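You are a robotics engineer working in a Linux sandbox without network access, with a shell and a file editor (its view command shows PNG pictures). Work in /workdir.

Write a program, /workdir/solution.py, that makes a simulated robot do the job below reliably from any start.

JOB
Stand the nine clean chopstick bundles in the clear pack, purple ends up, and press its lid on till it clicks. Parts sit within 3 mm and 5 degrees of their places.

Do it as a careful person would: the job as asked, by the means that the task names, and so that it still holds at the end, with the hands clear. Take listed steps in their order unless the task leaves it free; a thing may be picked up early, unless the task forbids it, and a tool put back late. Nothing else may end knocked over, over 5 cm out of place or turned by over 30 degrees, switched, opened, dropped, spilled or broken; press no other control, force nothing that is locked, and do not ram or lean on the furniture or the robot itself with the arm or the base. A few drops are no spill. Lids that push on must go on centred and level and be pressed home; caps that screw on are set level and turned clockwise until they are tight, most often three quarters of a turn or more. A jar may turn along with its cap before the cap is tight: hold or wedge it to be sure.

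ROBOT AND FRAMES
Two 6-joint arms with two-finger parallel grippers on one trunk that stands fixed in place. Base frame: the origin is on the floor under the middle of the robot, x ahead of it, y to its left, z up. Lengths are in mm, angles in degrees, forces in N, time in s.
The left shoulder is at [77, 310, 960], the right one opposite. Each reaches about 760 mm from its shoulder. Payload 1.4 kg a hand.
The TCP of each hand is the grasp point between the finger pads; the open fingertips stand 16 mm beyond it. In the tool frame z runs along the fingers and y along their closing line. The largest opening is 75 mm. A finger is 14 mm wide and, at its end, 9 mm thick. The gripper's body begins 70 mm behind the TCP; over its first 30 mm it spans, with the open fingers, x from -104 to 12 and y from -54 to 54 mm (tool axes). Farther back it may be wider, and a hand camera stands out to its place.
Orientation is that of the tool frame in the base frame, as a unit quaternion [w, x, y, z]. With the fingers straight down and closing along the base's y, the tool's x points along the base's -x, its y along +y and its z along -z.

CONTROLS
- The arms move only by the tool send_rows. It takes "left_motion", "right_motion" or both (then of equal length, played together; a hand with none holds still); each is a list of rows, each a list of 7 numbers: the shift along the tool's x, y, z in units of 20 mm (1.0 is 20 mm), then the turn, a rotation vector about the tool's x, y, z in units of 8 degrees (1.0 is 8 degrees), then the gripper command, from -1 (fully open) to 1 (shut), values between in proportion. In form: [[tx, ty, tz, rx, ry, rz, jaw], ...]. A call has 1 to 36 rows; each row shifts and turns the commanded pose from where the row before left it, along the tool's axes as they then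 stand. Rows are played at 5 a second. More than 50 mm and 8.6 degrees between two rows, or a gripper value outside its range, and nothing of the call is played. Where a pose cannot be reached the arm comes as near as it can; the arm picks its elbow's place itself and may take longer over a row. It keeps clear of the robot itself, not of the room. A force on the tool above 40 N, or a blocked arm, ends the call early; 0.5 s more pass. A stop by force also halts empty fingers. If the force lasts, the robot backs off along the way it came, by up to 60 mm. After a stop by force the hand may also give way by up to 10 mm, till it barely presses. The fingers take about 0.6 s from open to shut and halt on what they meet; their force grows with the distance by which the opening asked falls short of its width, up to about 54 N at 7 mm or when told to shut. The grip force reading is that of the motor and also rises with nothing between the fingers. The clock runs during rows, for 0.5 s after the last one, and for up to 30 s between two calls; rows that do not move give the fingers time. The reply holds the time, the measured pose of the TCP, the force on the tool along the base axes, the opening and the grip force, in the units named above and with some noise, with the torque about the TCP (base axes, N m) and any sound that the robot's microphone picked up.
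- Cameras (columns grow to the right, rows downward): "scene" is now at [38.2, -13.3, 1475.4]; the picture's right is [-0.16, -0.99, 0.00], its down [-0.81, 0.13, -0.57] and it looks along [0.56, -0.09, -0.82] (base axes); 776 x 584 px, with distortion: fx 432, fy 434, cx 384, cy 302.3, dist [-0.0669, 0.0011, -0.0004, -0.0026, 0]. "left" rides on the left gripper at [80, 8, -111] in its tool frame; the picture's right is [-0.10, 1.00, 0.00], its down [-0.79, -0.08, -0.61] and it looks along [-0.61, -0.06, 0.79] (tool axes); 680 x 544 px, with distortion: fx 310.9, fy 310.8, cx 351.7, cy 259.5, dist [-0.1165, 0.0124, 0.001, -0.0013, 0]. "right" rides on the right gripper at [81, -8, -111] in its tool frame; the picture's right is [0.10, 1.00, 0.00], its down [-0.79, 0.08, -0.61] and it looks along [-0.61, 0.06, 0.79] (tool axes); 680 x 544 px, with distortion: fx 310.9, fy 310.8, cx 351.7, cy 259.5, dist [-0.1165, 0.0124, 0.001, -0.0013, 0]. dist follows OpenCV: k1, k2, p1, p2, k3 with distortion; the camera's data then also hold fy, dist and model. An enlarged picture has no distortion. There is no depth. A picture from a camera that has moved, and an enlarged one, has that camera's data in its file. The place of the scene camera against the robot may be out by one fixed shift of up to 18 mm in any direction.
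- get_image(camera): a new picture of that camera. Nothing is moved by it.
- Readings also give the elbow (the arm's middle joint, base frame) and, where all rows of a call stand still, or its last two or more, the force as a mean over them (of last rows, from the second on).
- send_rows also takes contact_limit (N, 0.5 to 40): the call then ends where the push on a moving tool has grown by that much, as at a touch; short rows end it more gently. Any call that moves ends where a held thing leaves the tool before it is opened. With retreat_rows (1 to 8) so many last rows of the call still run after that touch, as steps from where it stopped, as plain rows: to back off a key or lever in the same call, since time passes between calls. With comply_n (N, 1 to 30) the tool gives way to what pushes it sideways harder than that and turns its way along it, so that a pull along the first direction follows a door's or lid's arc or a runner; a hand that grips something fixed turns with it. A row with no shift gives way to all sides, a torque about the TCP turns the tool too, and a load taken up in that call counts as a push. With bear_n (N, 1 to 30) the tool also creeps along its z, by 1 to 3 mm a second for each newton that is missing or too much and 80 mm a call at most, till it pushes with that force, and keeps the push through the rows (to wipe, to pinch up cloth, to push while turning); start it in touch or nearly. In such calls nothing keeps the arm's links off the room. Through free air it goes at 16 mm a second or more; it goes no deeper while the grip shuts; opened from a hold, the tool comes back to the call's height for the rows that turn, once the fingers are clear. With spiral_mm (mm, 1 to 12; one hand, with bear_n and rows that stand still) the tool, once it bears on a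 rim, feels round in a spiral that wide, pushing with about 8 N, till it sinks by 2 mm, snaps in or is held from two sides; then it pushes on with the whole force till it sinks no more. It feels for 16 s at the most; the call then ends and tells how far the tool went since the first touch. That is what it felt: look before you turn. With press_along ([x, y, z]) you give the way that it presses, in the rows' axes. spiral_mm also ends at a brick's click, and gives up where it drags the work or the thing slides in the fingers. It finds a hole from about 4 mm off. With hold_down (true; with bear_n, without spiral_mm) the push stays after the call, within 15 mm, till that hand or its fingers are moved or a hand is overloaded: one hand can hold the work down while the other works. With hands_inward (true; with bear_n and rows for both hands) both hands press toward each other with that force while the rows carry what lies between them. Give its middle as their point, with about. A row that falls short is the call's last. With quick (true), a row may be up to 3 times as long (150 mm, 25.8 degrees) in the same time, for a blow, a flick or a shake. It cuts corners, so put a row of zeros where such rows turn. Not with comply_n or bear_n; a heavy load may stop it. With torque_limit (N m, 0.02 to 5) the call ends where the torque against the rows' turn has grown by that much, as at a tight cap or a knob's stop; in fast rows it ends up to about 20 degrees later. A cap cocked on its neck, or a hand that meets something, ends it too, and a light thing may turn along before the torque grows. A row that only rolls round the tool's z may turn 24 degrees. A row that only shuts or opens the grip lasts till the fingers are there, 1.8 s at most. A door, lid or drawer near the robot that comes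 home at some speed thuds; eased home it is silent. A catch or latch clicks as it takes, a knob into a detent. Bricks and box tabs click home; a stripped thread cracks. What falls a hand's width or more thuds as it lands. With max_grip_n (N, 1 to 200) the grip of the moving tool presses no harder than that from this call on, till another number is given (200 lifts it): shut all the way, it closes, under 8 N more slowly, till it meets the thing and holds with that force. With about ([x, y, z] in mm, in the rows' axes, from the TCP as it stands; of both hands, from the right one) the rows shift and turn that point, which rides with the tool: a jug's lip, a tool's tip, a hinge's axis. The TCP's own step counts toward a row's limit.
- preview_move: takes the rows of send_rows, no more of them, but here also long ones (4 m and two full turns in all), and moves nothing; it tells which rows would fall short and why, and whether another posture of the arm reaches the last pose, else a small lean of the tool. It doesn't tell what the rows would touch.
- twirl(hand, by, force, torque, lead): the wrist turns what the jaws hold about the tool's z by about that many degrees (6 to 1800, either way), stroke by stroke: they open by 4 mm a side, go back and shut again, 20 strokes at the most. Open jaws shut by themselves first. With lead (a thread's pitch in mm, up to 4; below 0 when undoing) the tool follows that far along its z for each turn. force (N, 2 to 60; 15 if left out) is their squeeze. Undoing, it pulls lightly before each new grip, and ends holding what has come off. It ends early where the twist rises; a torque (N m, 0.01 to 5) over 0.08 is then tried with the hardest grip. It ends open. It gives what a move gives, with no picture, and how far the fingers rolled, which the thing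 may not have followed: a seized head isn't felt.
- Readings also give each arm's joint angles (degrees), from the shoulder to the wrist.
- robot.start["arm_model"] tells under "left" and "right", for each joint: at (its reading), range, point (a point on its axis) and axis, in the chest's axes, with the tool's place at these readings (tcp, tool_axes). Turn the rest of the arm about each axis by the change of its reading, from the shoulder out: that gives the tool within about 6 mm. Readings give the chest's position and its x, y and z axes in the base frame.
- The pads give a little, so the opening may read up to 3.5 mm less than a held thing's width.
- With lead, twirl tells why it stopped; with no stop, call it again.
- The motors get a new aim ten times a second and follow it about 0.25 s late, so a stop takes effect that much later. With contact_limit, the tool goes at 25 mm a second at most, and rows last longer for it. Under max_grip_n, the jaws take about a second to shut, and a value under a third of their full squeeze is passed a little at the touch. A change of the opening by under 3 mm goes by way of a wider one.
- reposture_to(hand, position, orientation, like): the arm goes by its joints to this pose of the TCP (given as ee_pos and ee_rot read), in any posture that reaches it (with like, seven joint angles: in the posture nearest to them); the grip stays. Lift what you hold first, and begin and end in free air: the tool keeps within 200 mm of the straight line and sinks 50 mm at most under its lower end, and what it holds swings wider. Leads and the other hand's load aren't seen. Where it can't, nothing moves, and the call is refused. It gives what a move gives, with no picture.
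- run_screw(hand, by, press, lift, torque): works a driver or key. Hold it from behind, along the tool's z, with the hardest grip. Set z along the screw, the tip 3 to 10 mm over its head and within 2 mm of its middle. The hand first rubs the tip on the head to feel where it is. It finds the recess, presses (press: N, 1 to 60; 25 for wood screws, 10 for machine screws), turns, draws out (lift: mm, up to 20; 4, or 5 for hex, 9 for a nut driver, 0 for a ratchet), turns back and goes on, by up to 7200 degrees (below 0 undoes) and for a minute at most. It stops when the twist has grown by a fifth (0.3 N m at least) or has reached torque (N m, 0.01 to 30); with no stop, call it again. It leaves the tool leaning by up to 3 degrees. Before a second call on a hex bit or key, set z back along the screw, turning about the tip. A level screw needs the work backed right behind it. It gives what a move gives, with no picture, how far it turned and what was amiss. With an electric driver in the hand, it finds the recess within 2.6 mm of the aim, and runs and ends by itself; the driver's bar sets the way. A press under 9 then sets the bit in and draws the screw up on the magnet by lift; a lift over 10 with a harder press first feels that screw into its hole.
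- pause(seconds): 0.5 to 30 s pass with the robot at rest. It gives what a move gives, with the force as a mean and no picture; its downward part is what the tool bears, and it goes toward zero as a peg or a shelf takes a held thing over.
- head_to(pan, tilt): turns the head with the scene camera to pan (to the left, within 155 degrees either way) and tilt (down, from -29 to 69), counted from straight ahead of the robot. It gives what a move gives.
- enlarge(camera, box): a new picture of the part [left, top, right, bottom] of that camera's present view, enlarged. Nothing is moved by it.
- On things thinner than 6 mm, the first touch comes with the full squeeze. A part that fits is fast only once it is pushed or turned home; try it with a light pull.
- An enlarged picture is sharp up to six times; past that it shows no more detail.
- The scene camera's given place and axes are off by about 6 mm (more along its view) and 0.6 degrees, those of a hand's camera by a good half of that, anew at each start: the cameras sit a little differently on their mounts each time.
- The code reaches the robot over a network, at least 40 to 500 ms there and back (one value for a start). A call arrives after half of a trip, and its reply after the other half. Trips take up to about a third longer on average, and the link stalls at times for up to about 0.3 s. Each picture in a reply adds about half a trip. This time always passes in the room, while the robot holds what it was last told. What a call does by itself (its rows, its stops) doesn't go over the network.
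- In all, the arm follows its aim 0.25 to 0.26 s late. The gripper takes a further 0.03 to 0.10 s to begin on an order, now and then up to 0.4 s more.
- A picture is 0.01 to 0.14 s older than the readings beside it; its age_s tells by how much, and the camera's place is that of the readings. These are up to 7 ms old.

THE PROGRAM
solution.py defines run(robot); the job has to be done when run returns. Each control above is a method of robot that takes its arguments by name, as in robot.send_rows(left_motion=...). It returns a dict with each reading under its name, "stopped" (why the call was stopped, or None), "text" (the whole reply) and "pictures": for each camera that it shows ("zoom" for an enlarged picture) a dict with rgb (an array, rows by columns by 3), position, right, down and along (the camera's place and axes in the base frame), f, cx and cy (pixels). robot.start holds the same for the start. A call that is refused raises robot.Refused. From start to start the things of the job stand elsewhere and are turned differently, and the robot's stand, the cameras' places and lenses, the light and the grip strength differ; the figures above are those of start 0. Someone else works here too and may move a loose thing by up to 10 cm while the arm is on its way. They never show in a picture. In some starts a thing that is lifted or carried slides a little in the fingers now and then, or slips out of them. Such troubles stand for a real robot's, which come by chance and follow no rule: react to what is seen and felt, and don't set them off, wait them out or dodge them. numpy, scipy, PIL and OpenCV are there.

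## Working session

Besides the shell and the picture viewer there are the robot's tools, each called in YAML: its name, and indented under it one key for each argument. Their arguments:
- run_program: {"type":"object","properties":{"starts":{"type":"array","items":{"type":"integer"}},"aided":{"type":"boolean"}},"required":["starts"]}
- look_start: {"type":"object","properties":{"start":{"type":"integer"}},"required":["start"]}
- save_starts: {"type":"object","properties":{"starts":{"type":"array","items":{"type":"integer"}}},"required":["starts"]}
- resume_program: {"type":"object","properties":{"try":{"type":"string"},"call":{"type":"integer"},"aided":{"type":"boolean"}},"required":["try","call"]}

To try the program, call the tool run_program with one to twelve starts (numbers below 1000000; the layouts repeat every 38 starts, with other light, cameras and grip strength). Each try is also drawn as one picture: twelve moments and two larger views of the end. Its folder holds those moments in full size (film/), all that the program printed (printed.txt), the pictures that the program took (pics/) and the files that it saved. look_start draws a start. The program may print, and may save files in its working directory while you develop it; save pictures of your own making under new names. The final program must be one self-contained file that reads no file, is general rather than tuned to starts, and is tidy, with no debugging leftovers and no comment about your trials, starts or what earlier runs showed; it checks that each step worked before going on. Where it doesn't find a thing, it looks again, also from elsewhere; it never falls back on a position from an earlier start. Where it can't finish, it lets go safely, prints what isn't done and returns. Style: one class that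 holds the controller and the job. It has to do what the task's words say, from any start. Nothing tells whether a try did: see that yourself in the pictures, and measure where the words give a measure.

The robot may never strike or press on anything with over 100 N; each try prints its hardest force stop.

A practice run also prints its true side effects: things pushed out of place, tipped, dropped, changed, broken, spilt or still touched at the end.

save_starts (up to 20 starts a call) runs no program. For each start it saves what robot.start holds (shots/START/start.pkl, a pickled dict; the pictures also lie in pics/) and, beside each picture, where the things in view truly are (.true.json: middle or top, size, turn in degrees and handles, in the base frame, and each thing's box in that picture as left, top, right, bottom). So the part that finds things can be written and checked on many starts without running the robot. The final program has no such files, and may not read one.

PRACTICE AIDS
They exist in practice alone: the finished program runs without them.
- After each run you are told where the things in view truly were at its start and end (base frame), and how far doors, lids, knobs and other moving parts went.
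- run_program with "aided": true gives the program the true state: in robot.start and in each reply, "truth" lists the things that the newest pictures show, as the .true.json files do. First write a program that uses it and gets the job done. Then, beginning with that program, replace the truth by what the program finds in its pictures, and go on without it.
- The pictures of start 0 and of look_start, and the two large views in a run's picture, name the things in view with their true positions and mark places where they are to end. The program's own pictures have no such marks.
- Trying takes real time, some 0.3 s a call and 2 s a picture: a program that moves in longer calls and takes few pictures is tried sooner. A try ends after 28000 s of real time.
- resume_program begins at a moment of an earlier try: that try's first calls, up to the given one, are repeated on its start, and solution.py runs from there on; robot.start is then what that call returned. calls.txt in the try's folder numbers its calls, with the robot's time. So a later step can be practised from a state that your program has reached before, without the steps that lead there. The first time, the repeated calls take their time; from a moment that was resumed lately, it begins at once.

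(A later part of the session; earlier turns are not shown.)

```bash
cd /workdir; cat src/a_head.py src/b_edges.py src/c_core.py
```

```text
"""Stands nine chopstick bundles in their pack, purple ends up, and presses the lid on.

Lengths are in mm and angles in degrees. A pose is a 4 x 4 matrix in the base frame.
A bundle's z points to its purple end and its x runs across the flat sleeves.
The pack and the lid have their origin on the table, z up, and the lid's x along its tab.
"""
import itertools
from contextlib import suppress
from functools import lru_cache, partial

import cv2
import numpy as np
from scipy import ndimage
from scipy.interpolate import BPoly
from scipy.spatial.transform import Rotation

SIGN = {'left': 1.0, 'right': -1.0}
OTHER = {'left': 'right', 'right': 'left'}
TABLE = 740.0
PITCH = 31.0            # from cell to cell
DIVIDER_TOP = 129.0     # heights above the table
PACK_RIM = 148.0
PACK_FLOOR = 12.0
LID_SEAT = 126.0
LID_HEIGHT = 132.5      # without its tab
TAB = np.array([28.0, 2.0, 16.2])       # half sizes
CARDS = 320.0           # how far behind the pack the instruction cards stand
FRONT = 135.0           # how far before it the table ends
HALF_LENGTH = 120.0     # of a bundle
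EMPTY = 1.3             # shut fingers that read less than this hold nothing
PATIENCE = 12           # setbacks in a row before the job is given up
SAG = np.array([0.05, 0.08, 0.23, 0.85])        # how far the joints yield unread, for each N m
DROOP = np.array([0, 0, -2, 0, -1, 0])          # of an arm as a whole, against its readings
LEVERS = np.array([[4, 0, -0.75, 0, 0, 0], [0, -1.5, 0, 0, 0, 0], [0, -0.5, 0, 0, 0, 0]])
PLAY = [0.4] * 3 + [0.1] * 3                    # what no model of the arm foretells
JOINT_RANGE = [-95, -80, 38, -82, -82, -112], [95, 110, 168, 82, 82, 112]
LOOKOUTS = [((30, 150, 30), (-15, -30), (65, 55, 45)),      # targets by the pack, with headings and dips
            ((20, 290, 10), (0, 15, -15), (70, 60, 50)),
            ((30, 120, 60), (-70, -55), (50, 40)),
            ((130, 0, 110), (-40, -30, -50), (45, 35, 55))]
# Ever lower demands on a pick: the hand's room, the gap to other bundles, the opening, whether it may twist the bundle.
PICKING = [(14, 3, 37.5, False), (7, 2, 37.5, False), (6, 0, 34, False), (7, 2, 37.5, True),
           (2, -3, 34, False), (2, -4, 35, True)]
X, Y, Z = np.eye(3)
inv = np.linalg.inv
norm = np.linalg.norm


def turn(vector):
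    """The matrix of a rotation vector, or of each of many."""
    if np.ndim(vector) == 1:
        return cv2.Rodrigues(np.radians(np.asarray(vector, float)))[0]
    return Rotation.from_rotvec(vector, degrees=True).as_matrix()


def pose(place=(0, 0, 0), axes=np.eye(3)):
    T = np.zeros(max(np.shape(place)[:-1], np.shape(axes)[:-2]) + (4, 4))
    T[..., :3, :3], T[..., :3, 3], T[..., 3, 3] = axes, place, 1
    return T


def nudge(step):
    """The pose for three shifts and a rotation vector."""
    step = np.asarray(step)
    return pose(step[..., :3], turn(step[..., 3:]))


def gap(A, B):
    """The step that leads from pose A to pose B, along A's axes."""
    D = inv(A) @ B
    return np.concatenate([D[..., :3, 3], Rotation.from_matrix(D[..., :3, :3]).as_rotvec(degrees=True)], -1)


def carry(T, points):
    return (np.insert(np.asarray(points, float), 3, 1, -1) @ np.swapaxes(T, -1, -2))[..., :3]


def unit(vectors):
    return vectors / (norm(vectors, axis=-1, keepdims=True) + 1e-12)


def pointing(heading, dip, roll=0):
    """Tool axes for fingers that point along a heading and dip below the level."""
    return turn(Z * heading) @ turn(Y * (90 + dip)) @ turn(Z * roll)


def box(T, x, y, z):
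    """A solid, as its middle's pose and its half sizes, from three spans along T's axes."""
    spans = np.array([x, y, z], float)
    return T @ pose(spans.mean(1)), np.abs(np.diff(spans)[:, 0]) / 2


def grid(*spans):
    """Points about 2 mm apart, from a span or a single value for each axis."""
    steps = [np.linspace(np.min(span), np.max(span), int(np.ptp(span) / 2) + 1) for span in spans]
    return np.stack(np.meshgrid(*steps), -1).reshape(-1, 3)


def links(side, q):
    """The tool's pose, and the four points from shoulder to wrist, at these joint angles."""
    swing, shoulder, elbow, pitch, yaw, roll = np.transpose(q)[..., None]
    axes, place, points = turn(Z * swing), np.array([60, 300 * SIGN[side], 960]), []
    for bend, link in zip((0, shoulder, elbow - 90, pitch), ([20, 0, 0], [0, 0, 264], [245, 0, 60], [74, 0, 0])):
        axes = axes @ turn(Y * bend)
        place = place + axes @ link
        points.append(place)
    axes = axes @ turn(Z * yaw) @ turn(Y * 90) @ turn(Z * roll)
    return pose(place + axes @ [44, 0, 166.3], axes), np.stack(points, -2)


def joints(side, T):
    """The joint angles for a tool pose, and how far they keep from their limits."""
    upper, fore = 264, np.hypot(245, 60)
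    x, y, z = (carry(T, [-44, 0, -166.3]) - [60, 300 * SIGN[side], 960]).T
    swing = np.degrees(np.arctan2(y, x))
    ahead, aside, above = np.moveaxis(turn(Z * -swing[..., None]) @ T[..., :3, :3], (-2, -1), (0, 1))
    dip = np.arctan2(-above[2], ahead[2])
    out, up = np.hypot(x, y) - 20 - 74 * np.cos(dip), z + 74 * np.sin(dip)
    span = np.hypot(out, up)
    bend = np.arccos(np.clip((span ** 2 - upper ** 2 - fore ** 2) / (2 * upper * fore), -1, 1))
    shoulder = np.degrees(np.arctan2(out, up) - np.arctan2(fore * np.sin(bend), upper + fore * np.cos(bend)))
    elbow = np.degrees(bend + np.arctan2(60, 245))
    pitch = np.degrees(dip) + 90 - shoulder - elbow
    yaw = np.degrees(np.arcsin(np.clip(aside[2], -1, 1)))
    below = -ahead * np.sin(dip) - above * np.cos(dip)
    roll = np.degrees(np.arctan2(-below[1], below[0]))
    margin = np.min([118 - shoulder, shoulder + 88, 175 - elbow, upper + fore - span - 4,
                     88 - abs(pitch), 88 - abs(yaw), 118 - abs(roll), 100 - abs(swing)], 0)
    return np.transpose([swing, shoulder, elbow, pitch, yaw, roll]), margin


def curve(stations, shares):
    """Points of a smooth curve from the first station to the last, bent toward those between."""
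    return BPoly(np.array(stations)[:, None], [0, 1])(shares)


def sweep(side, stations):
    """Tool poses, one row apart, while the joints ease along a curve of angles."""
    shares = np.linspace(0, 1, 25)
    angles = curve(stations, shares)
    poses = links(side, angles)[0]
    steps = gap(poses[:-1], poses[1:])
    paces = [norm(steps[:, :3], axis=1) / 40, norm(steps[:, 3:], axis=1) / 7, np.abs(np.diff(angles.T)).max(0) / 6]
    rows = np.cumsum([0, *np.max(paces, 0) + 1e-6])
    marks = np.cumsum(np.convolve(np.ones(int(rows[-1]) + 1), np.ones(4)))
    return list(links(side, curve(stations, np.interp(marks / marks[-1] * rows[-1], rows, shares)))[0])


def weight_torques(side, q):
    """Roughly what the arm's weight asks of its second to fifth joint, in N m."""
    T, P = links(side, q)
    across = turn(Z * q[0]) @ Y
    axes = [across, across, across, np.cross(unit(P[3] - P[2]), across)]
    places = np.array([(P[0] + P[1]) / 2, (P[1] + P[2]) / 2, P[3], P[3] + T[:3, :3] @ [6, 0, 58]])
    weights = np.array([1.2, 1.0, 0.4, 0.95])[:, None] * -9.8e-3 * Z
    return np.array([np.cross(places[j:] - P[j], weights[j:]).sum(0) @ axes[j] for j in range(4)])


def hand_solids(T, opening):
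    half = opening / 2
    solids = [box(T, (-104, 12), (-max(half + 17, 44), max(half + 17, 44)), (-100, -70)),
              box(T, (-82, -6), (-38, 38), (-200, -100)), box(T, (10, 96), (-22, 22), (-135, -97))]
    for way in (1, -1):
        for back, thick, span in ((10, 10, (-4, 16)), (38, 13, (-38, -4)), (70, 24, (-72, -38))):
            solids.append(box(T, (-back, 7), (way * half, way * (half + thick)), span))
    return solids


def bones(side, T):
    """Points down the middle of an arm from its elbow to its fingers, which keep within 50 mm of them."""
    points = links(side, joints(side, T)[0])[1]
    forearm = np.moveaxis(np.linspace(points[..., 1, :], points[..., 2, :], 7), 0, -2)
    hand = [[-44, 0, -166], [-75, 0, -90], [-15, 0, -90], [65, 0, -111], [-15, 0, -25]]
    return np.concatenate([forearm, points[..., 2:, :].mean(-2, keepdims=True), carry(T, hand)], -2)


def arm_solids(side, T):
    q = joints(side, T)[0]
    P, across, solids = links(side, q)[1], turn(Z * q[0]) @ Y, []
    for a, b, r in zip(P, P[1:], (45, 42, 34)):
        along = unit(b - a)
        solids.append(box(pose(a, np.c_[along, across, np.cross(along, across)]),
                          (-r, norm(b - a) + r), (-r, r), (-r, r)))
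    return solids


def thing_solids(kind, T):
    if kind == 'pack':
        return [box(T, (-52, 52), (-52, 52), (0, PACK_RIM)), box(T, (-63, 63), (-63, 63), (0, 42))]
    if kind == 'lid':
        return [box(T, (-52, 52), (-52, 52), (0, LID_HEIGHT)), box(T, (-28, 28), (-2, 2), (LID_HEIGHT, 165))]
    return [box(T, (-12, 12), (-13, 13), (-HALF_LENGTH, HALF_LENGTH))]


def cloud(solids):
    """Points that fill the solids."""
    points = []
    for T, half in solids:
        steps = [np.linspace(-h, h, 2 + int(h / 14)) for h in half]
        points.append(carry(T, np.stack(np.meshgrid(*steps), -1).reshape(-1, 3)))
    return np.vstack(points)


def clearance(points, solids):
    """How far each point is from the nearest solid; below zero inside one."""
    frames, halves = (np.array(part, np.float32) for part in zip(*solids))
    local = inv(frames)[:, :3] @ np.float32(np.insert(np.reshape(points, (-1, 3)), 3, 1, 1).T)
    beyond = np.abs(local) - halves[..., None]
    distances = np.sqrt(np.square(np.maximum(beyond, 0)).sum(1)) + np.minimum(beyond.max(1), 0)
    return distances.min(0).reshape(np.shape(points)[:-1])


def hidden(points, eye, solids):
    """Which points lie behind a solid, as seen from the eye."""
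    frames, halves = map(np.array, zip(*solids))
    start = (eye - frames[:, None, :3, 3]) @ frames[:, :3, :3]
    ray = (points - eye) @ frames[:, :3, :3] + 1e-9
    a, b = (-halves[:, None] - start) / ray, (halves[:, None] - start) / ray
    enter, leave = np.minimum(a, b).max(2), np.maximum(a, b).min(2)
    return ((enter < leave) & (enter > 0) & (enter < 0.985)).any(0)


def camera_pose(shot):
    u, _, v = np.linalg.svd(np.c_[shot['right'], shot['down'], shot['along']])
    return pose(shot['position'], u @ v)


def project(view, eye, points):
    """The pixels of points in a view whose camera has the pose eye."""
    x, y, z = np.moveaxis((points - eye[:3, 3]) @ eye[:3, :3], -1, 0)
    x, y = x / np.maximum(z, 1), y / np.maximum(z, 1)
    k1, k2, p1, p2 = view['dist'][:4]
    r = np.minimum(x * x + y * y, 4)
    gain = 1 + k1 * r + k2 * r * r
    bent = [x * gain + 2 * p1 * x * y + p2 * (r + 2 * x * x), y * gain + p1 * (r + 2 * y * y) + 2 * p2 * x * y]
    return np.stack(bent, -1) * view['focal'] + view['centre']


def sample(image, pixels):
    """A one-channel image at these pixels; NaN outside it."""
    flat = np.float32(pixels).reshape(-1, 2)
    padded = np.pad(flat, ((0, 1024 - len(flat) % 1024), (0, 0))).reshape(-1, 1024, 2)
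    values = cv2.remap(image, padded, None, cv2.INTER_LINEAR, borderValue=np.nan)
    return values.ravel()[:len(flat)].reshape(pixels.shape[:-1])


def layers(rgb):
    """How bright, dark, purple, red, yellow and warm each pixel is."""
    red, green, blue = np.moveaxis(np.log(cv2.GaussianBlur(np.float32(rgb), (0, 0), 0.7) + 12), 2, 0)
    purple = np.minimum((red + blue) / 2 - green, 2 * (blue - green) + 0.15)
    return {'bright': np.float32(rgb[..., 0]) / max(np.percentile(rgb[..., 0], 99), 100).astype(np.float32),
            'dark': np.float32(np.median(green) - green),
            'purple': np.clip(np.minimum(purple, 2 * (red - green) + 0.1) * 3, -0.1, 1),
            'red': red - green,
            'yellow': green - blue,
            'warm': np.clip((red - blue) * 2.5, -0.6, 0.5)}


def strokes(start, end, outward, count):
    """Points along a straight edge, each followed by the edge's direction and its outward normal."""
    points = np.linspace(start, end, count)
    return np.c_[points, np.tile(np.r_[unit(np.subtract(end, start)), outward], (count, 1))]


def find_edges(profiles, offsets, pixel, is_line):
    """Where each profile falls from bright to dark, or has a thin line, and whether it clearly does."""
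    step = offsets[1] - offsets[0]
    blur = max(0.8, 0.8 * pixel / step)
    strength = -2.5 * blur ** (1 + is_line) * ndimage.gaussian_filter1d(
        profiles, blur, axis=1, order=1 + is_line, mode='nearest')
    best = np.clip((strength * np.exp(-0.4 * (offsets / offsets[-1]) ** 2)).argmax(1), 1, len(offsets) - 2)
    before, peak, after = (strength[np.arange(len(best)), best + i] for i in (-1, 0, 1))
    shift = np.clip(0.5 * (before - after) / np.minimum(before - 2 * peak + after, -1e-9), -1, 1)
    return offsets[best] + shift * step, (peak > 0.04) & (best > 1) & (best < len(offsets) - 2)


def pack_outlines(eye, thing):
    """Like the other outlines: for each part, the layer in which its edges show from this eye, and these edges."""
    lines = [strokes(a * 44 + b * offset + Z * DIVIDER_TOP, -a * 44 + b * offset + Z * DIVIDER_TOP, b, 18)
             for a, b in ((X, Y), (Y, X)) for offset in (-PITCH / 2, PITCH / 2)]
    return {'grid': ('bright', lines)}


def lid_outlines(eye, thing):
    middle, tab, near, far, corners = Z * (LID_HEIGHT + TAB[2]), [], [], [], []
    for a, b in itertools.combinations([X, -X, Y, -Y, Z, -Z], 2):
        if a @ b == 0 and (a @ (eye - middle - a * TAB) > 0) != (b @ (eye - middle - b * TAB) > 0):
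            edge, along = middle + (a + b) * TAB, np.cross(a, b) * (TAB - 1.5)
            tab.append(strokes(edge - along, edge + along, a + b, int(norm(along) / 2.5) + 1))
    for out, along in ((X, Y), (-X, Y), (Y, X), (-Y, X)):
        facing = out @ eye > 52
        for height, way in ((0.3, -1), (11.5, 1)):
            if abs(out @ unit(eye - out * 52)) > 0.25:
                (near if facing else far).append(
                    strokes(out * 52 + along * 46 + Z * height, out * 52 - along * 46 + Z * height, Z * way, 12))
        if facing and abs(along @ eye) < out @ eye:
            corners += [strokes(out * 52 + way * 52 + Z * 2, out * 52 + way * 52 + Z * 10, way, 5)
                        for way in (along, -along) if way @ eye < 52]
    return {'tab': ('purple', tab), 'corners': ('dark', corners), 'near rim': ('dark', near),
            'far rim': ('warm', [] if thing['hand'] else far)}


def bundle_outlines(eye, thing):
    corners = np.array([[x, y, 0] for x, y in itertools.product((-1, 1), (-1, 1))])
    corners = np.vstack([corners * [10, 13.1, 0], corners * [12.3, 8, 0]])
    bearing = np.cross(unit(corners - eye * [1, 1, 0]), unit(-eye * [1, 1, 0]))[:, 2]
    rims = corners[[bearing.argmin(), bearing.argmax()]]
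    face, facing = 10 * np.sign(eye[0]), abs(eye[0]) > 0.8 * abs(eye[1])

    def silhouette(first, last, count):
        return [strokes(rim + Z * first, rim + Z * last, unit(rim - rims.mean(0)), count) for rim in rims]

    def end(way, face):
        return [strokes([face, -9, 120.3 * way], [face, 9, 120.3 * way], Z * way, 8)] * int(facing)
< truncated lines 315-402 >
...ew, view['eye'], points)) for view in views])
    return np.nansum(values, 0) / (1 + np.isfinite(values).sum(0, dtype=np.float32))


def streaks(image):
    """The direction of the lines at each pixel, as the cosine and sine of its double; less where they are faint."""
    down, across = np.gradient(image)
    cosine, sine, strength = (cv2.GaussianBlur(product, (0, 0), 1.5) for product in (
        down ** 2 - across ** 2, -2 * down * across, down ** 2 + across ** 2))
    return {'cosine': cosine / (strength + 3e-4), 'sine': sine / (strength + 3e-4)}


def grain(views, poses):
    """How well the lines in the views run along bundles at these poses."""
    points, values = carry(poses, rings(11, *range(-110, 111, 20))), []
    for view in views:
        pixels = project(view, view['eye'], points)
        x, y = np.moveaxis(unit(project(view, view['eye'], points + poses[:, None, :3, 2]) - pixels), -1, 0)
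        values.append(sample(view['cosine'], pixels) * (x * x - y * y) + sample(view['sine'], pixels) * 2 * x * y)
    return np.mean(np.nansum(values, 0) / (1 + np.isfinite(values).sum(0)), 1)


def blank(views, solid, **values):
    """Paints over what a known solid accounts for in these layers."""
    for view, layer in itertools.product(views, values):
        outline = cv2.convexHull(np.int32(project(view, view['eye'], cloud([solid]))))
        cv2.fillConvexPoly(view[layer], outline, values[layer])


def tab_grip(heading, dip):
    """The pose, in the lid's frame, of a tool that holds the tab."""
    return pose(Z * (LID_HEIGHT + 18.5), pointing(heading, dip))


def lying(place, heading):
    """The pose of a bundle that lies flat on the table, its purple end along the heading."""
    return pose([*place[:2], TABLE + 12.5], turn(Z * heading) @ np.c_[Z, -Y, X])


class Packer:
    """The job, with one joint estimate of where the things are and of how far off the arms and cameras read."""

    def __init__(self, robot):
        self.robot = robot
        self.read, self.opening, self.clicked, self.closed = {}, {}, False, False
        self.setbacks, self.searching = 0, False
        self.take(robot.start)
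        self.lens = {side: inv(self.read[side]) @ camera_pose(robot.start['pictures'][side]) for side in SIGN}
        self.state, self.cover, self.slot = np.zeros(0), np.zeros((0, 0)), {}
        self.things = {}
        self.random = np.random.default_rng(0)
        self.command = dict(self.read)
        self.jaw = {side: -1.0 for side in SIGN}
        self.restart('scene', [9] * 3 + [0.7] * 3)
        for side in SIGN:
            self.restart(side, [0.5, 0.7, 0.8, 3.2, 2.2, 2.2] + [0.06, 0.06, 0.15, 0.25] + [3.5] * 3 + [0.5] * 3)
            self.restart(side + ' camera', [2.5] * 3 + [0.3] * 3)
            self.restart(side + ' play', PLAY)

    # ------------------------------------------------------------------ what is known

    def restart(self, name, spread):
        """Sets a part of the state to zero, with this uncertainty."""
        if name not in self.slot:
            self.slot[name] = np.arange(len(spread)) + len(self.state)
            self.state, self.cover = np.pad(self.state, (0, len(spread))), np.pad(self.cover, (0, len(spread)))
        self.fade(name, spread, 0)

    def fade(self, name, spread, keep):
        """Keeps only a share of what is known of a part of the state."""
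        part = self.slot[name]
        self.state[part] *= keep
        self.cover[part] *= keep
        self.cover[:, part] *= keep
        self.cover[part, part] += (1 - keep ** 2) * np.square(spread)

    def doubt(self, name, spread):
        self.cover[self.slot[name], self.slot[name]] += np.square(spread)

    def take(self, reply):
        """Keeps the readings of a reply."""
        self.reply = reply
        self.clicked |= any(sound in str(reply.get('heard')) for sound in ('snap', 'click'))
        for side in SIGN:
            axes = Rotation.from_quat(np.roll(reply[side + '_ee_rot'], -1)).as_matrix()
            self.read[side] = pose(reply[side + '_ee_pos'], axes)
            self.opening[side] = reply[side + '_gripper_width']

    def hand(self, side, read=None):
        """Where the tool truly is at a reading."""
        read = self.read[side] if read is None else read
        q = joints(side, read)[0]
        error = self.state[self.slot[side]]
        sag = np.r_[0, (error[6:10] + SAG) * weight_torques(side, q), 0]
        mount = pose([60, 300 * SIGN[side], 960])
        arm = mount @ nudge(DROOP + error[10:] + error[3:6] @ LEVERS) @ inv(mount) @ links(side, q + error[:6] + sag)[0]
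        return arm @ inv(links(side, q)[0]) @ read @ nudge(self.state[self.slot[side + ' play']])

    def eye(self, view):
        """Where a view's camera truly is."""
        name = view['camera']
        if name == 'scene':
            error = self.state[self.slot[name]]
            return pose(view['pose'][:3, 3] + error[:3], turn(error[3:]) @ view['pose'][:3, :3])
        tool = self.hand(name, view['pose'] @ inv(self.lens[name]))
        return tool @ self.lens[name] @ nudge(self.state[self.slot[name + ' camera']])

    def where(self, name):
        thing = self.things[name]
        anchor = self.hand(thing['hand']) if thing['hand'] else thing['anchor']
        return anchor @ nudge(self.state[self.slot[name]]) @ thing['pose']

    def note(self, name, kind, T, spread=(6, 6, 0.3, 0.2, 0.2, 3)):
        """Records a thing that rests at about this pose."""
        self.things[name] = {'kind': kind, 'hand': None, 'anchor': pose(T[:3, 3]), 'pose': pose(axes=T[:3, :3])}
        self.restart(name, spread)

    def held(self, name):
        """The pose of a held thing in its tool's frame."""
        return nudge(self.state[self.slot[name]]) @ self.things[name]['pose']

    def held_by(self, *sides):
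        return [name for name, thing in self.things.items() if thing['hand'] in sides]

    def named(self, *kinds):
        return [name for name, thing in self.things.items() if thing['kind'] in kinds]

    def resting(self):
        return [name for name in self.named(*OUTLINES) if not self.things[name]['hand']]

    def solids(self, without=()):
        """The things and the arms as boxes; during a search also the space in which a lost thing may be."""
        solids = [box(pose(), (-400, 160), (-420, 420), (0, 895)), box(pose(), (-100, 20), (-60, 60), (0, 1400))]
        if 'pack' in self.things:
            pack = self.where('pack')
            solids.append(box(pack, (CARDS, CARDS + 300), (-700, 700), (0, 270)))
            if self.searching and 'lost' not in without:
                solids += [box(pack, (-min(r, FRONT), r), (-r, r), (0, top))
                           for r, top in ((CARDS, 150), (120, 240), (60, 410))]
        for name, thing in self.things.items():
            if name not in without:
                solids += thing_solids(thing['kind'], self.where(name))
        for side in set(SIGN) - set(without):
            solids += hand_solids(self.hand(side), self.opening[side]) + arm_solids(side, self.read[side])
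        return solids

    # ------------------------------------------------------------------ seeing

    def picture(self, camera, around=None):
        """A new view; an enlarged one if points are given that it has to show."""
        if around is None:
            reply = self.robot.get_image(camera=camera)
        else:
            pixels = project(self.whole, self.eye(self.whole), around)
            size = np.array(self.whole['bright'].shape[::-1])
            half = size * np.clip(np.ptp(pixels, axis=0) / size, 1 / 6, 1).max() / 2
            middle = np.clip((pixels.min(0) + pixels.max(0)) / 2, half, size - half)
            reply = self.robot.enlarge(camera=camera, box=[int(v) for v in np.r_[middle - half, middle + half]])
        shot = reply['pictures'][camera if around is None else 'zoom']
        if camera in SIGN:
            self.read[camera] = camera_pose(shot) @ inv(self.lens[camera])
        return dict(layers(np.asarray(shot['rgb'])), camera=camera, pose=camera_pose(shot),
                    focal=[shot['f'], shot.get('fy', shot['f'])], centre=[shot['cx'], shot['cy']],
                    dist=shot.get('dist', np.zeros(4)))

    def linearise(self, function, parts):
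        """A pose, and how it shifts and turns about the origin with each number of the state."""
        T = function()
        slopes = np.zeros((6, len(self.state)))
        for i in np.concatenate([self.slot[part] for part in parts]):
            self.state[i] += 1e-3
            D = function() @ inv(T)
            self.state[i] -= 1e-3
            slopes[:, i] = np.r_[D[:3, 3], D[2, 1], D[0, 2], D[1, 0]] / 1e-3
        return T, slopes

    def sightings(self, views, names):
        """For each view and thing, the points of its edges that should show."""
        def arm(side):
            return [side, side + ' play'] if side in SIGN else []

        poses = {name: self.linearise(lambda: self.where(name), [name] + arm(self.things[name]['hand']))
                 for name in names}
        solids = self.solids(without=[*names, 'lost'])
        own = {name: thing_solids(self.things[name]['kind'], poses[name][0]) for name in names}
        for view in views:
            camera = view['camera']
            parts = arm(camera) + [camera + ' camera' if camera in SIGN else camera]
            eye, eye_slopes = self.linearise(lambda: self.eye(view), parts)
            for name, (T, slopes) in poses.items():
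                others = solids + [solid for other in names if other != name for solid in own[other]]
                thing = self.things[name]
                for part, (layer, edge) in OUTLINES[thing['kind']](carry(inv(T), eye[:3, 3]), thing).items():
                    edge = np.vstack(edge + [np.zeros((0, 9))])
                    if not len(edge):
                        continue
                    points = carry(T, edge[:, :3])
                    across = unit(np.cross(points - eye[:3, 3], edge[:, 3:6] @ T[:3, :3].T))
                    across *= np.sign(np.sum(across * (edge[:, 6:] @ T[:3, :3].T), 1, keepdims=True) + 1e-9)
                    shown = np.isfinite(sample(view[layer], project(view, eye, points)))
                    shown &= ~hidden(points, eye[:3, 3], others)
                    if shown.any():
                        yield dict(name=name, part=part, view=view, eye=eye, image=view[layer], is_line=part == 'grid',
                                   points=points[shown], across=across[shown], slopes=slopes - eye_slopes)

    def search(self, views, names, cover):
        """Jumps to the one of many likely states whose outlines fit the views best."""
        steps = self.random.multivariate_normal(np.zeros(len(cover)), cover, 3000, method='eigh')
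        score = np.zeros(len(steps))
        for seen in self.sightings(views, names):
            if not seen['is_line']:
                twist = (steps @ seen['slopes'].T)[:, None]
                points = seen['points'] + twist[..., :3] + np.cross(twist[..., 3:], seen['points'])
                image = cv2.GaussianBlur(seen['image'], (0, 0), 1.5)
                inner, outer = (sample(image, project(seen['view'], seen['eye'], points + seen['across'] * d))
                                for d in (-5, 5))
                score += np.nansum(inner - outer, 1)
        self.state += steps[score.argmax()]

    def measure(self, views, names, reaches=(5, 3, 2, 2), rough=False):
        """Corrects the state by the edges of these things. Gives the share of each one's edges that fits."""
        before, firmness = self.state.copy(), inv(self.cover)
        for share in (1.6, 0.4, 0.1) if rough else ():
            self.search(views, names, self.cover * share)
        for reach in reaches:
            slopes, misses, noise, found, owner = [np.zeros((0, len(before)))], [], [], [], []
            for seen in self.sightings(views, names):
                points, across = seen['points'], seen['across']
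                pixel = norm(points - seen['eye'][:3, 3], axis=1) / seen['view']['focal'][0]
                offsets = np.linspace(-1, 1, 41) * (reach + 1.5 * np.median(pixel))
                profiles = sample(seen['image'], project(
                    seen['view'], seen['eye'], points[:, None] + across[:, None] * offsets[:, None]))
                miss, clear = find_edges(np.nan_to_num(profiles), offsets, np.median(pixel), seen['is_line'])
                slopes.append(np.c_[across, np.cross(points, across)] @ seen['slopes'])
                misses += list(miss)
                noise += list(np.maximum(np.hypot(0.35, 0.35 * pixel), reach / 5))
                found += list(clear & np.isfinite(profiles).all(1))
                owner += [(seen['name'], seen['part'])] * len(points)
            slopes, misses, noise, found = np.vstack(slopes), np.array(misses), np.array(noise), np.array(found, bool)
            step = np.zeros(len(before))
            for _ in range(10):
                weight = 0.2 * found / noise ** 2 / (1 + ((misses - slopes @ step) / noise) ** 2) ** 1.5
                firmer = firmness + slopes.T @ (slopes * weight[:, None])
                step = np.linalg.solve(firmer, slopes.T @ (weight * misses) - firmness @ (self.state - before))
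            self.state += step
        self.cover = inv(firmer)
        fits = found & (np.abs(misses - slopes @ step) < 2 * noise)
        shares = {name: {} for name in names}
        for name, part in set(owner):
            mine = np.array([o == (name, part) for o in owner])
            if mine.sum() >= 6:
                shares[name][part] = fits[mine].mean()
        return shares

    def scan(self, view, score, angles, middle, size):
        """Searches the table for a pattern of strips. Gives its matches, best first, as (score, place, angle)."""
        x, y = np.meshgrid(*[np.arange(-s / 2, s / 2, 2) + m for m, s in zip(middle, size)], indexing='ij')
        eye, flats = self.eye(view), {}

        def strip(layer, height, start, end, width):
            if (layer, height) not in flats:
                points = np.stack([x, y, np.full_like(x, TABLE + height)], -1)
                flats[layer, height] = np.nan_to_num(sample(view[layer], project(view, eye, points)))
            kernel = np.zeros((141, 141), np.uint8)
            ends = [np.int32((turn(Z * angle)[:2, :2] @ p / 2 + 70)[::-1] * 16).tolist() for p in (start, end)]
            cv2.line(kernel, *ends, 255, max(1, width // 2 - 1), cv2.LINE_AA, 4)
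            return cv2.filter2D(flats[layer, height], -1, np.float32(kernel) / kernel.sum())

        best, turned = np.full(x.shape, -np.inf), np.zeros(x.shape)
        for angle in angles:
            value = score(strip)
            turned[value > best] = angle
            best = np.maximum(best, value)
        peaks = np.nonzero(best == ndimage.maximum_filter(best, 15))
        return sorted(zip(best[peaks], np.c_[x[peaks], y[peaks]].tolist(), turned[peaks]), reverse=True)
```

```bash
cd /workdir; sed -n 36,128p src/b_edges.py
```

```text
    def end(way, face):
        return [strokes([face, -9, 120.3 * way], [face, 9, 120.3 * way], Z * way, 8)] * int(facing)

    flank = 12.5 * np.sign(eye[1])
    cuff = [strokes([12.3 * np.sign(eye[0]), -9, 80], [12.3 * np.sign(eye[0]), 9, 80], -Z, 8) if facing
            else strokes([-10, flank, 80], [10, flank, 80], -Z, 8)]
    if thing['hand']:
        return {'band': ('purple', silhouette(84, 112, 10)), 'cuff': ('purple', cuff),
                'top': ('purple', end(1, face if eye[2] < HALF_LENGTH else -face)),
                'body': ('warm', silhouette(-112, -10, 24) * int(eye[2] > 300)),
                'foot': ('warm', end(-1, face) * int(eye[2] > 300))}
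    if thing.get('stray'):
        return {'band': ('purple', silhouette(86, 114, 5)), 'cuff': ('purple', cuff),
                'sides': ('warm', silhouette(-114, 72, 28))}
    sides = [strokes([face, 13.1 * way, -114], [face, 13.1 * way, 72], Y * way, 28) for way in (1, -1)
             if facing and eye[1] * way - 13 < 0.03 * abs(eye[0])]
    return {'band': ('purple', silhouette(86, 114, 5)), 'sides': ('bright', sides),
            'ends': ('bright', end(1, face) + end(-1, face))}


OUTLINES = {'pack': pack_outlines, 'lid': lid_outlines, 'bundle': bundle_outlines}


def bundle_pattern(strip):
    """A bright bar with dark flanks and ends."""
    body = [strip('bright', 22, (a, 0), (a + 100, 0), 18) for a in (-110, 10)]
    flanks = [strip('bright', 22, (-105, 19 * s), (105, 19 * s), 6) for s in (1, -1)]
    ends = [strip('bright', 22, (126 * s, 0), (134 * s, 0), 12) for s in (1, -1)]
    return np.mean(body, 0) - 0.7 * np.max(flanks, 0) - 0.3 * np.mean(ends, 0)


def pack_pattern(strip):
    """Four thin bright dividers, crossed, behind a wooden bar."""
    lines = []
    for a, b in (np.eye(2), np.eye(2)[::-1]):
        for offset in (-PITCH / 2, PITCH / 2):
            on, *beside = (strip('bright', DIVIDER_TOP, a * 42 + b * (offset + d), -a * 42 + b * (offset + d), 2)
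                           for d in (0, -5, 5))
            lines.append(on - np.max(beside, 0))
    return np.min(lines, 0) + np.mean(lines, 0) + 0.2 * strip('wood', 30, (-58, -55), (-58, 55), 10)


def rings(radius, *heights):
    return np.array([turn(Z * angle) @ [radius, 0, height] for height in heights for angle in range(0, 360, 60)])


def square(height):
    return np.array([turn(Z * angle) @ [52, y, height] for angle in range(0, 360, 90) for y in range(-45, 46, 15)])


def plate(xs, heights):
    return np.array([[x, 0, LID_HEIGHT + height] for x in xs for height in heights])


# Points of a thing, with how much it speaks for the thing if they look purple or show the bare table.
MARKS = {'bundle': [('purple', 1, rings(9, 85, 100, 115)), ('purple', -0.5, rings(7, 55, 72)),
                    ('purple', -0.25, rings(7, 132)), ('table', -2, rings(9, *range(-115, 116, 23))),
                    ('table', 0.7, rings(21, *range(-100, 101, 40))), ('table', 0.2, rings(6, -134, 134))],
         'lid': [('purple', 0.35, plate((-24, -16, 16, 24), (3, 11, 20, 29))),
                 ('table', -0.35, plate((-24, -16, 16, 24), (3, 11, 20, 29))),
                 ('purple', -0.35, np.vstack([plate((-38, 38), (4, 16, 28)), plate((-20, 0, 20), (-11, 43))])),
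                 ('purple', 1, square(6)), ('purple', -0.5, square(22)), ('purple', -0.5, square(-10)),
                 ('table', -0.3, square(6)), ('table', 0.15, square(22)), ('table', 0.15, square(-10))]}


def purple_part(kind, T):
    """The solid that holds a thing's purple label, tab or end."""
    if kind == 'pack':
        return box(T, (-54, 54), (-54, 54), (40, 120))
    if kind == 'lid':
        return box(T, (-30, 30), (-5, 5), (129, 168))
    return box(T, (-15, 15), (-15, 15), (76, 124))


def attitudes(kind):
    """The ways in which a thing may have come to rest."""
    dips, step, rolls = (range(-90, 61, 6), 6, [0]) if kind == 'bundle' else (
        (-90, -78, -66, -15, 0, 15), 10, range(0, 180, 10))
    return [pointing(heading, dip, roll) for dip in dips for roll in rolls
            for heading in np.arange(0, 360, step / max(np.cos(np.radians(dip)), 0.01))]


def piecewise(function, items, size):
    """A function's values for many items, worked out for so many at a time to spare memory."""
    return np.concatenate([function(items[first:first + size]) for first in range(0, len(items), size)])


def evidence(views, layer, points):
    """A layer's mean over the views in which the points show; less if these are few."""
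    values = np.array([sample(view[layer], project(view, view['eye'], points)) for view in views])
    return np.nansum(values, 0) / (1 + np.isfinite(values).sum(0, dtype=np.float32))
```

```bash
cd /workdir; cat src/d_move.py src/e_survey.py
```

```text
    # ------------------------------------------------------------------ moving

    def aim(self, side, goal):
        """The reading at which the tool truly is at the goal."""
        read = goal
        for _ in range(3):
            read = goal @ inv(self.hand(side, read)) @ read
        return read

    def play(self, side, path, may_stop=False):
        """Sends a hand's command through these poses, and checks that it still has what it held."""
        before = self.read[side]
        for first in range(0, len(path), 36):
            poses = np.array([self.command[side], *path[first:first + 36]])
            steps = gap(poses[:-1], poses[1:]) / ([20] * 3 + [8] * 3)
            self.take(self.robot.send_rows(**{side + '_motion': np.insert(steps, 6, self.jaw[side], 1).tolist()}))
            short = self.reply['stopped'] or 'out of reach' in self.reply['text']
            self.command[side] = self.read[side] if short else poses[-1]
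            if short:
                break
        moved = norm(gap(before, self.read[side]) / ([200] * 3 + [40] * 3))
        self.fade(side + ' play', PLAY, np.exp(-moved - 0.05))
        for name in self.held_by(*SIGN):
            holder = self.things[name]['hand']
            if self.opening[holder] < EMPTY or holder == side and 'left the tool' in str(self.reply['stopped']):
                raise RuntimeError('the %s slipped out of the fingers' % self.things.pop(name)['kind'])
        if self.reply['stopped'] and not may_stop:
            raise RuntimeError('a move was ' + self.reply['stopped'])

    def glide(self, side, command, step, **options):
        """Takes the command to another along a straight line."""
        change = gap(self.command[side], command)
        count = int(max(norm(change[:3]) / step, norm(change[3:]) / min(step / 3, 7))) + 1
        self.play(side, self.command[side] @ nudge(np.linspace(0, change, count + 1)[1:]), **options)

    def shift(self, side, vector, step=10, **options):
        self.glide(side, pose(vector) @ self.command[side], step, **options)

    def straight(self, side, goal, step=25, **options):
        """Moves the tool straight to a goal, keeping the offset by which the command has to lead it."""
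        self.glide(side, self.aim(side, goal) @ inv(self.read[side]) @ self.command[side], step, **options)

    def settle(self, side, goal, within=1.5, tries=3):
        for _ in range(tries):
            error = gap(self.hand(side), goal)
            if norm(error[:3]) < within and norm(error[3:]) < within:
                return
            self.straight(side, goal)

    def relax(self, side):
        """Makes a hand's command equal to its reading, since a stop leaves the command unknown."""
        read = self.read[side]
        with suppress(self.robot.Refused):
            self.take(self.robot.reposture_to(
                hand=side, position=read[:3, 3].tolist(), like=list(self.reply[side + '_joint angles']),
                orientation=np.roll(Rotation.from_matrix(read[:3, :3]).as_quat(), 1).tolist()))
            self.command[side] = read

    def leeway(self, side, without=(), opening=None):
        """A function that tells how far each point of an arm and its load keeps from all else, by the tool's pose."""
        load = [name for name in self.held_by(side) if name not in without]
        parts = hand_solids(pose(), self.opening[side] if opening is None else opening)
        for name in load:
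            parts += thing_solids(self.things[name]['kind'], self.held(name))
        points, others = cloud(parts), self.solids(without=[side, *load, *without])
        floor = TABLE - 12 * (np.arange(len(points)) >= len(cloud(parts[:3])))

        def leeway(T):
            body = carry(T, points)
            return np.r_[clearance(body, others), clearance(bones(side, T)[:9], others) - 50, body[:, 2] - floor]
        return leeway

    def room(self, side, without=(), opening=None):
        """Like leeway, for the point that has least."""
        leeway = self.leeway(side, without, opening)
        return lambda T: leeway(T).min()

    def peril(self, poses):
        """How badly a thing would land from these poses: from high up, over an edge, on the pack or out of reach."""
        x, y, z = np.moveaxis(poses[..., :3, 3] - self.where('pack')[:3, 3], -1, 0)
        lean = poses[..., :2, 2] * np.sign(poses[..., 2:3, 2])
        toppling = HALF_LENGTH * (unit(lean - [0.25, 0]) - lean)[..., 0]
        risks = [(40 - x) / 50, -(x + toppling + 30) / 30, (np.abs(y) - 230) / 40, (170 - np.hypot(x, y)) / 60,
                 (poses[..., 0, 3] - 590) / 40]
        return z / 120 + np.maximum(risks, 0).sum(0)

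    def route(self, side, goal, tries=300):
        """The joint angles that bend the arm's way to a pose so that it is short, and tight only near its ends."""
        leeway, start = self.leeway(side), self.hand(side)
        first, (last, margin) = joints(side, start)[0], joints(side, goal)
        ends = [(T[:3, 3], leeway(T) - 4) for T in (start, goal)]
        load = [self.held(name) for name in self.held_by(side)]

        def free(T, slack):
            wanted = np.min([np.minimum(spare + norm(T[:3, 3] - place) / 5, 30) for place, spare in ends], 0)
            return np.all(leeway(T) > wanted - slack * np.abs(wanted))

        for spread, slack in ((20, 0), (40, 0), (40, 0.2), (60, 0.2), (40, 0.4), (60, 0.4)) if margin > 0 else ():
            ways = np.repeat(np.linspace(first, last, 4)[:, None], tries, 1)
            noise = self.random.normal(size=(2, tries, 6)) * np.linspace(0, spread, tries)[:, None]
            ways[1:3] = np.clip(ways[1:3] + noise, *JOINT_RANGE)
            angles = curve(ways, np.linspace(0, 1, 9))
            tools = links(side, angles.reshape(-1, 6))[0].reshape(9, tries, 4, 4)
            poses = tools @ (load + [pose()])[0]
            steps = norm(np.diff(poses[..., :3, 3], axis=0), axis=2) + norm(np.diff(angles, axis=0), axis=2)
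            costs = np.sum(steps * (1 + self.peril((poses[1:] + poses[:-1]) / 2)) if load else steps, 0)
            for way in ways.swapaxes(0, 1)[costs.argsort()]:
                if all(free(T, slack) for T in self.random.permutation(sweep(side, way))):
                    return way[1:3]
        return None

    def travel(self, side, goal, bends=None):
        """Takes the arm to a pose through free air, and lets it come to rest."""
        bends = self.route(side, goal) if bends is None else bends
        if bends is None:
            raise RuntimeError('the %s arm finds no free way' % side)
        first, last = (joints(side, T)[0] for T in (self.command[side], self.aim(side, goal)))
        path = sweep(side, [first, *bends, last])
        self.play(side, path + path[-1:] * 2)
        if norm(gap(self.hand(side), goal)[:3]) > 30:
            raise RuntimeError('the %s arm fell short' % side)

    def grip(self, side, opening):
        """Sets the fingers' opening; 0 shuts them on what is between them."""
        self.jaw[side] = float(1 - min(opening, 75) / 37.5)
        self.play(side, [self.command[side]] * 3)

    @staticmethod
    def parking(side):
        return pose([250, 480 * SIGN[side], 1030], pointing(35 * SIGN[side], 70))

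    def park(self, side):
        if norm(gap(self.hand(side), self.parking(side))[:3]) > 40:
            self.travel(side, self.parking(side))

    # ------------------------------------------------------------------ finding the things

    def shade(self, views, name, layer, points):
        """A layer's values at those of a thing's points that show in the views."""
        points, others, values = carry(self.where(name), points), self.solids(without=[name]), []
        for view in views:
            eye = self.eye(view)
            values += list(sample(view[layer], project(view, eye, points[~hidden(points, eye[:3, 3], others)])))
        return np.array(values)[np.isfinite(values)]

    def new_name(self):
        return next(name for name in map('bundle {}'.format, itertools.count()) if name not in self.things)

    def find_pack(self):
        for pan, tilt in ((-5, 58), (8, 52), (-18, 63)):
            self.take(self.robot.head_to(pan=pan, tilt=tilt))
            self.whole = self.picture('scene')
            self.whole['wood'] = np.clip(np.minimum(self.whole['red'], self.whole['yellow']) * 4 - 0.3, 0, 1)
            for score, place, heading in self.scan(self.whole, pack_pattern, (-6, 0, 6), (450, 0), (500, 800))[:3]:
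                self.note('pack', 'pack', pose([*place, TABLE], turn(Z * heading)), (30, 30, 0.3, 0.1, 0.1, 4))
                zoom = self.picture('scene', carry(self.where('pack'), [[-90, -110, 0], [90, 110, PACK_RIM]]))
                if self.measure([zoom], ['pack'], (8, 5, 3, 2, 2))['pack'].get('grid', 0) > 0.6:
                    return
                del self.things['pack']
        raise RuntimeError('the pack is not found')

    def find_bundles(self):
        """Finds the bundles that lie flat on the table, and tells the clean ones from the spoilt."""
        pack = self.where('pack')
        views = [self.picture('scene', carry(pack, [[-110, y - 190, 0], [290, y + 190, 0]])) for y in (-290, 0, 290)]
        matches = self.scan(self.whole, bundle_pattern, range(-90, 90, 3), pack[:2, 3] + [80, 0], (620, 1200))
        for score, place, heading in matches[:16]:
            name = self.new_name()
            self.note(name, 'bundle', lying(place, heading))
            ends = [np.mean([0, *self.shade([self.whole], name, 'purple', grid(10, (-7, 7), (85 * end, 115 * end)))])
                    for end in (1, -1)]
            del self.things[name]
            if score > 0.15 and abs(ends[0] - ends[1]) > 0.1 and max(ends) > 0.15:
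                self.note(name, 'bundle', lying(place, heading + 180 * (ends[1] > ends[0])), (8, 8, 0.3, 0.2, 0.2, 3))
        shares = self.measure(views, self.resting(), (8, 5, 3, 2, 2))
        for name in self.named('bundle'):
            face = self.shade(views, name, 'dark', grid(11, (-8, 8), (-112, 30)))
            stains = np.mean(face > np.percentile(face, 20) + 0.3) if len(face) else 1
            sides, band = shares[name].get('sides', 0), shares[name].get('band', 0.5)
            if sides < 0.25:
                del self.things[name]
            elif 4 * stains > sides + band / 2 - 0.5:
                self.things[name]['kind'] = 'spoilt'
        self.spare = max(len(self.named('bundle', 'spoilt')) - 9, 1)

    def visit(self, side, target, headings, dips, distances):
        """Takes a hand to where its camera sees the target ahead of the fingers. Tells whether it could."""
        room = self.room(side)
        for distance, heading, dip in itertools.product(distances, np.multiply(headings, SIGN[side]), dips):
            eye = target - pointing(heading, dip)[:, 2] * distance
            T = pose(eye, pointing(heading, dip + 14)) @ pose(-self.lens[side][:3, 3])
            bends = self.route(side, T) if joints(side, T)[1] > 6 and room(T) > 25 else None
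            if bends is not None:
                self.travel(side, T, bends)
                return True
        return False

    def look_around(self):
        """Views of the table from the head and from several places of each hand, which also show how the arms err."""
        self.whole = self.picture('scene')
        views = [dict(self.whole, eye=self.eye(self.whole))]
        self.searching = True
        for side in SIGN:
            self.grip(side, 4)
            for (x, y, z), headings, dips in LOOKOUTS:
                target = carry(self.where('pack'), [x, y * SIGN[side], z] + self.random.normal(0, 4 * self.setbacks, 3))
                if self.visit(side, target, headings, dips, (380, 430, 480)):
                    view = self.picture(side)
                    self.measure([view], self.resting(), (8, 5, 3, 2), rough=True)
                    views.append(dict(view, eye=self.eye(view)))
            self.park(side)
        self.searching = False
        return views

    def clues(self, view):
        """A view's purple and its bare table; neither is known where something black is in the way."""
        surface = carry(self.where('pack'), grid((-FRONT, 290), (-350, 350), 0)[::23])
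        red, dark = (sample(view[layer], project(view, view['eye'], surface)) for layer in ('red', 'dark'))
        bare = red < np.nanmedian(red)
        red, dark = view['red'] - np.median(red[bare]), view['dark'] - np.median(dark[bare])
        black = ndimage.binary_opening(dark > 0.5, np.ones((15, 15))) & (view['purple'] < 0.25)
        found = dict(streaks(dark), purple=np.clip(2 * view['purple'], 0, 1),
                     table=np.clip(1.5 - np.maximum(red / 0.05, -dark / 0.25), 0, 1))
        return dict(view, **{layer: np.float32(np.where(black, np.nan, found[layer])) for layer in found})

    def likeness(self, look, kind, pack, poses, stride=1):
        """How much each of these poses looks like a thing of this kind; -1 where none could rest."""
        frame, half = thing_solids(kind, pose())[0]
        middle = (poses @ frame)[:, :3, 3] - pack
        lowest = middle[:, 2] - np.abs(poses[:, 2, :3]) @ half
        support = np.where(norm(middle[:, :2], axis=1) > 130, 45, 270 if kind == 'lid' else 160)
        rests = (lowest > -14) & (lowest < support) & (middle[:, 0] > -FRONT - 10)
        if kind == 'bundle':
            axis = carry(poses, np.linspace(Z * -110, Z * 110, 5)) - pack
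            rests &= (np.abs(axis) > [42, 42, 120]).any(2).all(1) | (np.abs(poses[:, 2, 2]) > 0.99)
        values = np.full(len(poses), -1.0)
        values[rests] = sum(weight * look(layer, carry(poses[rests], points[::stride])).mean(1)
                            for layer, weight, points in MARKS[kind])
        return values

    def candidates(self, clues, kind, count):
        """The poses, found from the purple places in space, that look most like a thing of this kind."""
        pack, fine = self.where('pack')[:3, 3], partial(evidence, clues)
        corner, anchor = pack - [260, 450, 0], purple_part(kind, pose())[0][:3, 3]
        space = 6 * np.moveaxis(np.indices((97, 147, 72), np.float32), 0, -1) + np.float32(corner)
        volumes = {layer: piecewise(partial(fine, layer), space, 3) for layer in ('purple', 'table')}
        spots = space.reshape(-1, 3)[np.argsort(volumes['table'] - volumes['purple'], axis=None)[:6000:3]]

        def coarse(layer, points):
            return ndimage.map_coordinates(volumes[layer], np.moveaxis((points - corner) / 6, -1, 0), order=0)

        def worth(poses):
            return self.likeness(fine, kind, pack, poses) + (grain(clues, poses) if kind == 'bundle' else 0)

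        seeds = []
        for axes in attitudes(kind):
            poses = pose(spots - axes @ anchor, axes)
            seeds += list(poses[self.likeness(coarse, kind, pack, poses, 5).argsort()[-12:]])
        seeds = np.array(seeds)
        for judge in (partial(self.likeness, coarse, kind, pack), worth):
            seeds = seeds[np.argsort(-piecewise(judge, seeds, 400))[:6000]]
        for _ in range(count):
            T = seeds[0]
            for spread in (1, 1, 1, 0.7, 0.5, 0.3, 0.2):
                steps = self.random.normal(size=(100, 6)) * np.linspace(0, spread, 100)[:, None] * [4, 4, 4, 3, 3, 3]
                poses = T @ nudge(steps)
                T = poses[worth(poses).argmax()]
            yield T
            seeds = seeds[1:][norm(seeds[1:, :3, 3] - T[:3, 3], axis=1) > 30]

    def hunt(self, clues, kind, count):
        """Records up to so many more things of a kind, however they lie. Gives their names."""
        poses, names = np.array(list(self.candidates(clues, kind, 8 + 2 * count)) if count > 0 else []), []
        for _ in range(count):
            values = self.likeness(partial(evidence, clues), kind, self.where('pack')[:3, 3], poses)
            if kind == 'bundle':
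                axes = carry(poses, grid(0, 0, (-110, 110)))
                values[np.median(clearance(axes, self.solids(without=['pack', 'lid'])), 1) < 0] = -1
            if values.max() > 0.42:
                best = np.argmax((values > 0.42) * (1 + values + (grain(clues, poses) if kind == 'bundle' else 0)))
                names.append('lid' if kind == 'lid' else self.new_name())
                self.note_stray(names[-1], kind, poses[best])
                self.explain(clues, names[-1])
                poses = np.delete(poses, best, 0)
        return names

    def explain(self, clues, name):
        """Takes the clues away that a known thing accounts for."""
        kind, T = self.things[name]['kind'], self.where(name)
        blank(clues, purple_part(kind, T), purple=np.nan if kind in ('pack', 'standing') else 0)
        if kind != 'lid':
            blank(clues, thing_solids(kind, T)[0], cosine=np.nan, sine=np.nan)

    def note_stray(self, name, kind, T):
        """Records a thing at about this pose, and flat on the table if it is nearly so."""
        if kind == 'bundle':
            across = unit(np.cross(T[:3, 2], Z + 0.02 * X))
            T = pose(T[:3, 3], np.c_[np.cross(across, T[:3, 2]), across, T[:3, 2]])
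        frame, half = thing_solids(kind, T)[0]
        axis = np.abs(T[2, :3]).argmax()
        level = turn(np.degrees(np.cross(T[:3, axis] * np.sign(T[2, axis]), Z)))
        laying = pose([*frame[:2, 3], TABLE + half[axis]], level) @ pose(-frame[:3, 3])
        points = cloud([(frame, half)])
        if norm(carry(laying, points) - points, axis=1).max() < 9:
            self.note(name, kind, laying @ T, (4, 4, 0.5, 0.3, 0.3, 2))
        else:
            self.note(name, kind, T, (4, 4, 4, 2, 2, 2))
        self.things[name]['stray'] = True

    def stains(self, views, name):
        """The share of a bundle's white part that is yellow."""
        shades = [self.shade([view], name, 'yellow', rings(7, *range(-112, 30, 3))) for view in views]
        return np.mean(np.hstack([0, *(shade > np.median(shade) + 0.1 for shade in shades if len(shade) > 60)]))

    def sort_bundles(self, views, spoilt):
        """Tells the spoilt bundles from the clean ones, by their stains and by where spoilt ones lay before."""
        def suspicion(name):
            away = [norm(carry(self.where(name), ends) - carry(T, ends)) for T in spoilt]
            return self.stains(views, name) + 0.15 * np.exp(-min(away, default=np.inf) / 85)

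        ends = [Z * -HALF_LENGTH, Z * HALF_LENGTH]
        values = {name: suspicion(name) for name in self.named('bundle', 'spoilt')}
        count = max(len(values) + len(self.named('standing')) - 9, max(values.values(), default=0) > 0.08)
        for rank, name in enumerate(sorted(values, key=values.get, reverse=True)):
            self.things[name]['kind'] = 'spoilt' if rank < count else 'bundle'

    def survey(self):
        """Looks the table over, keeps the things that are still in their places and searches for the others."""
        views, spoilt = self.look_around(), [self.where(name) for name in self.named('spoilt')]
        clues = [self.clues(view) for view in views]
        for name in self.named('pack', 'standing'):
            self.explain(clues, name)
        for name in self.named('lid', 'bundle', 'spoilt'):
            kind, T = 'lid' if name == 'lid' else 'bundle', self.where(name)
            if self.likeness(partial(evidence, clues), kind, self.where('pack')[:3, 3], T[None])[0] < 0.45:
                del self.things[name]
        for name in self.named('lid', 'bundle', 'spoilt'):
            self.explain(clues, name)
        found = self.hunt(clues, 'lid', 1 - len(self.named('lid')))
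        strays = self.hunt(clues, 'bundle', 9 + self.spare - len(self.named('bundle', 'spoilt', 'standing')))
        if found + strays:
            self.measure(views, found + strays, (6, 4, 3, 2))
        self.sort_bundles(views, spoilt)
```

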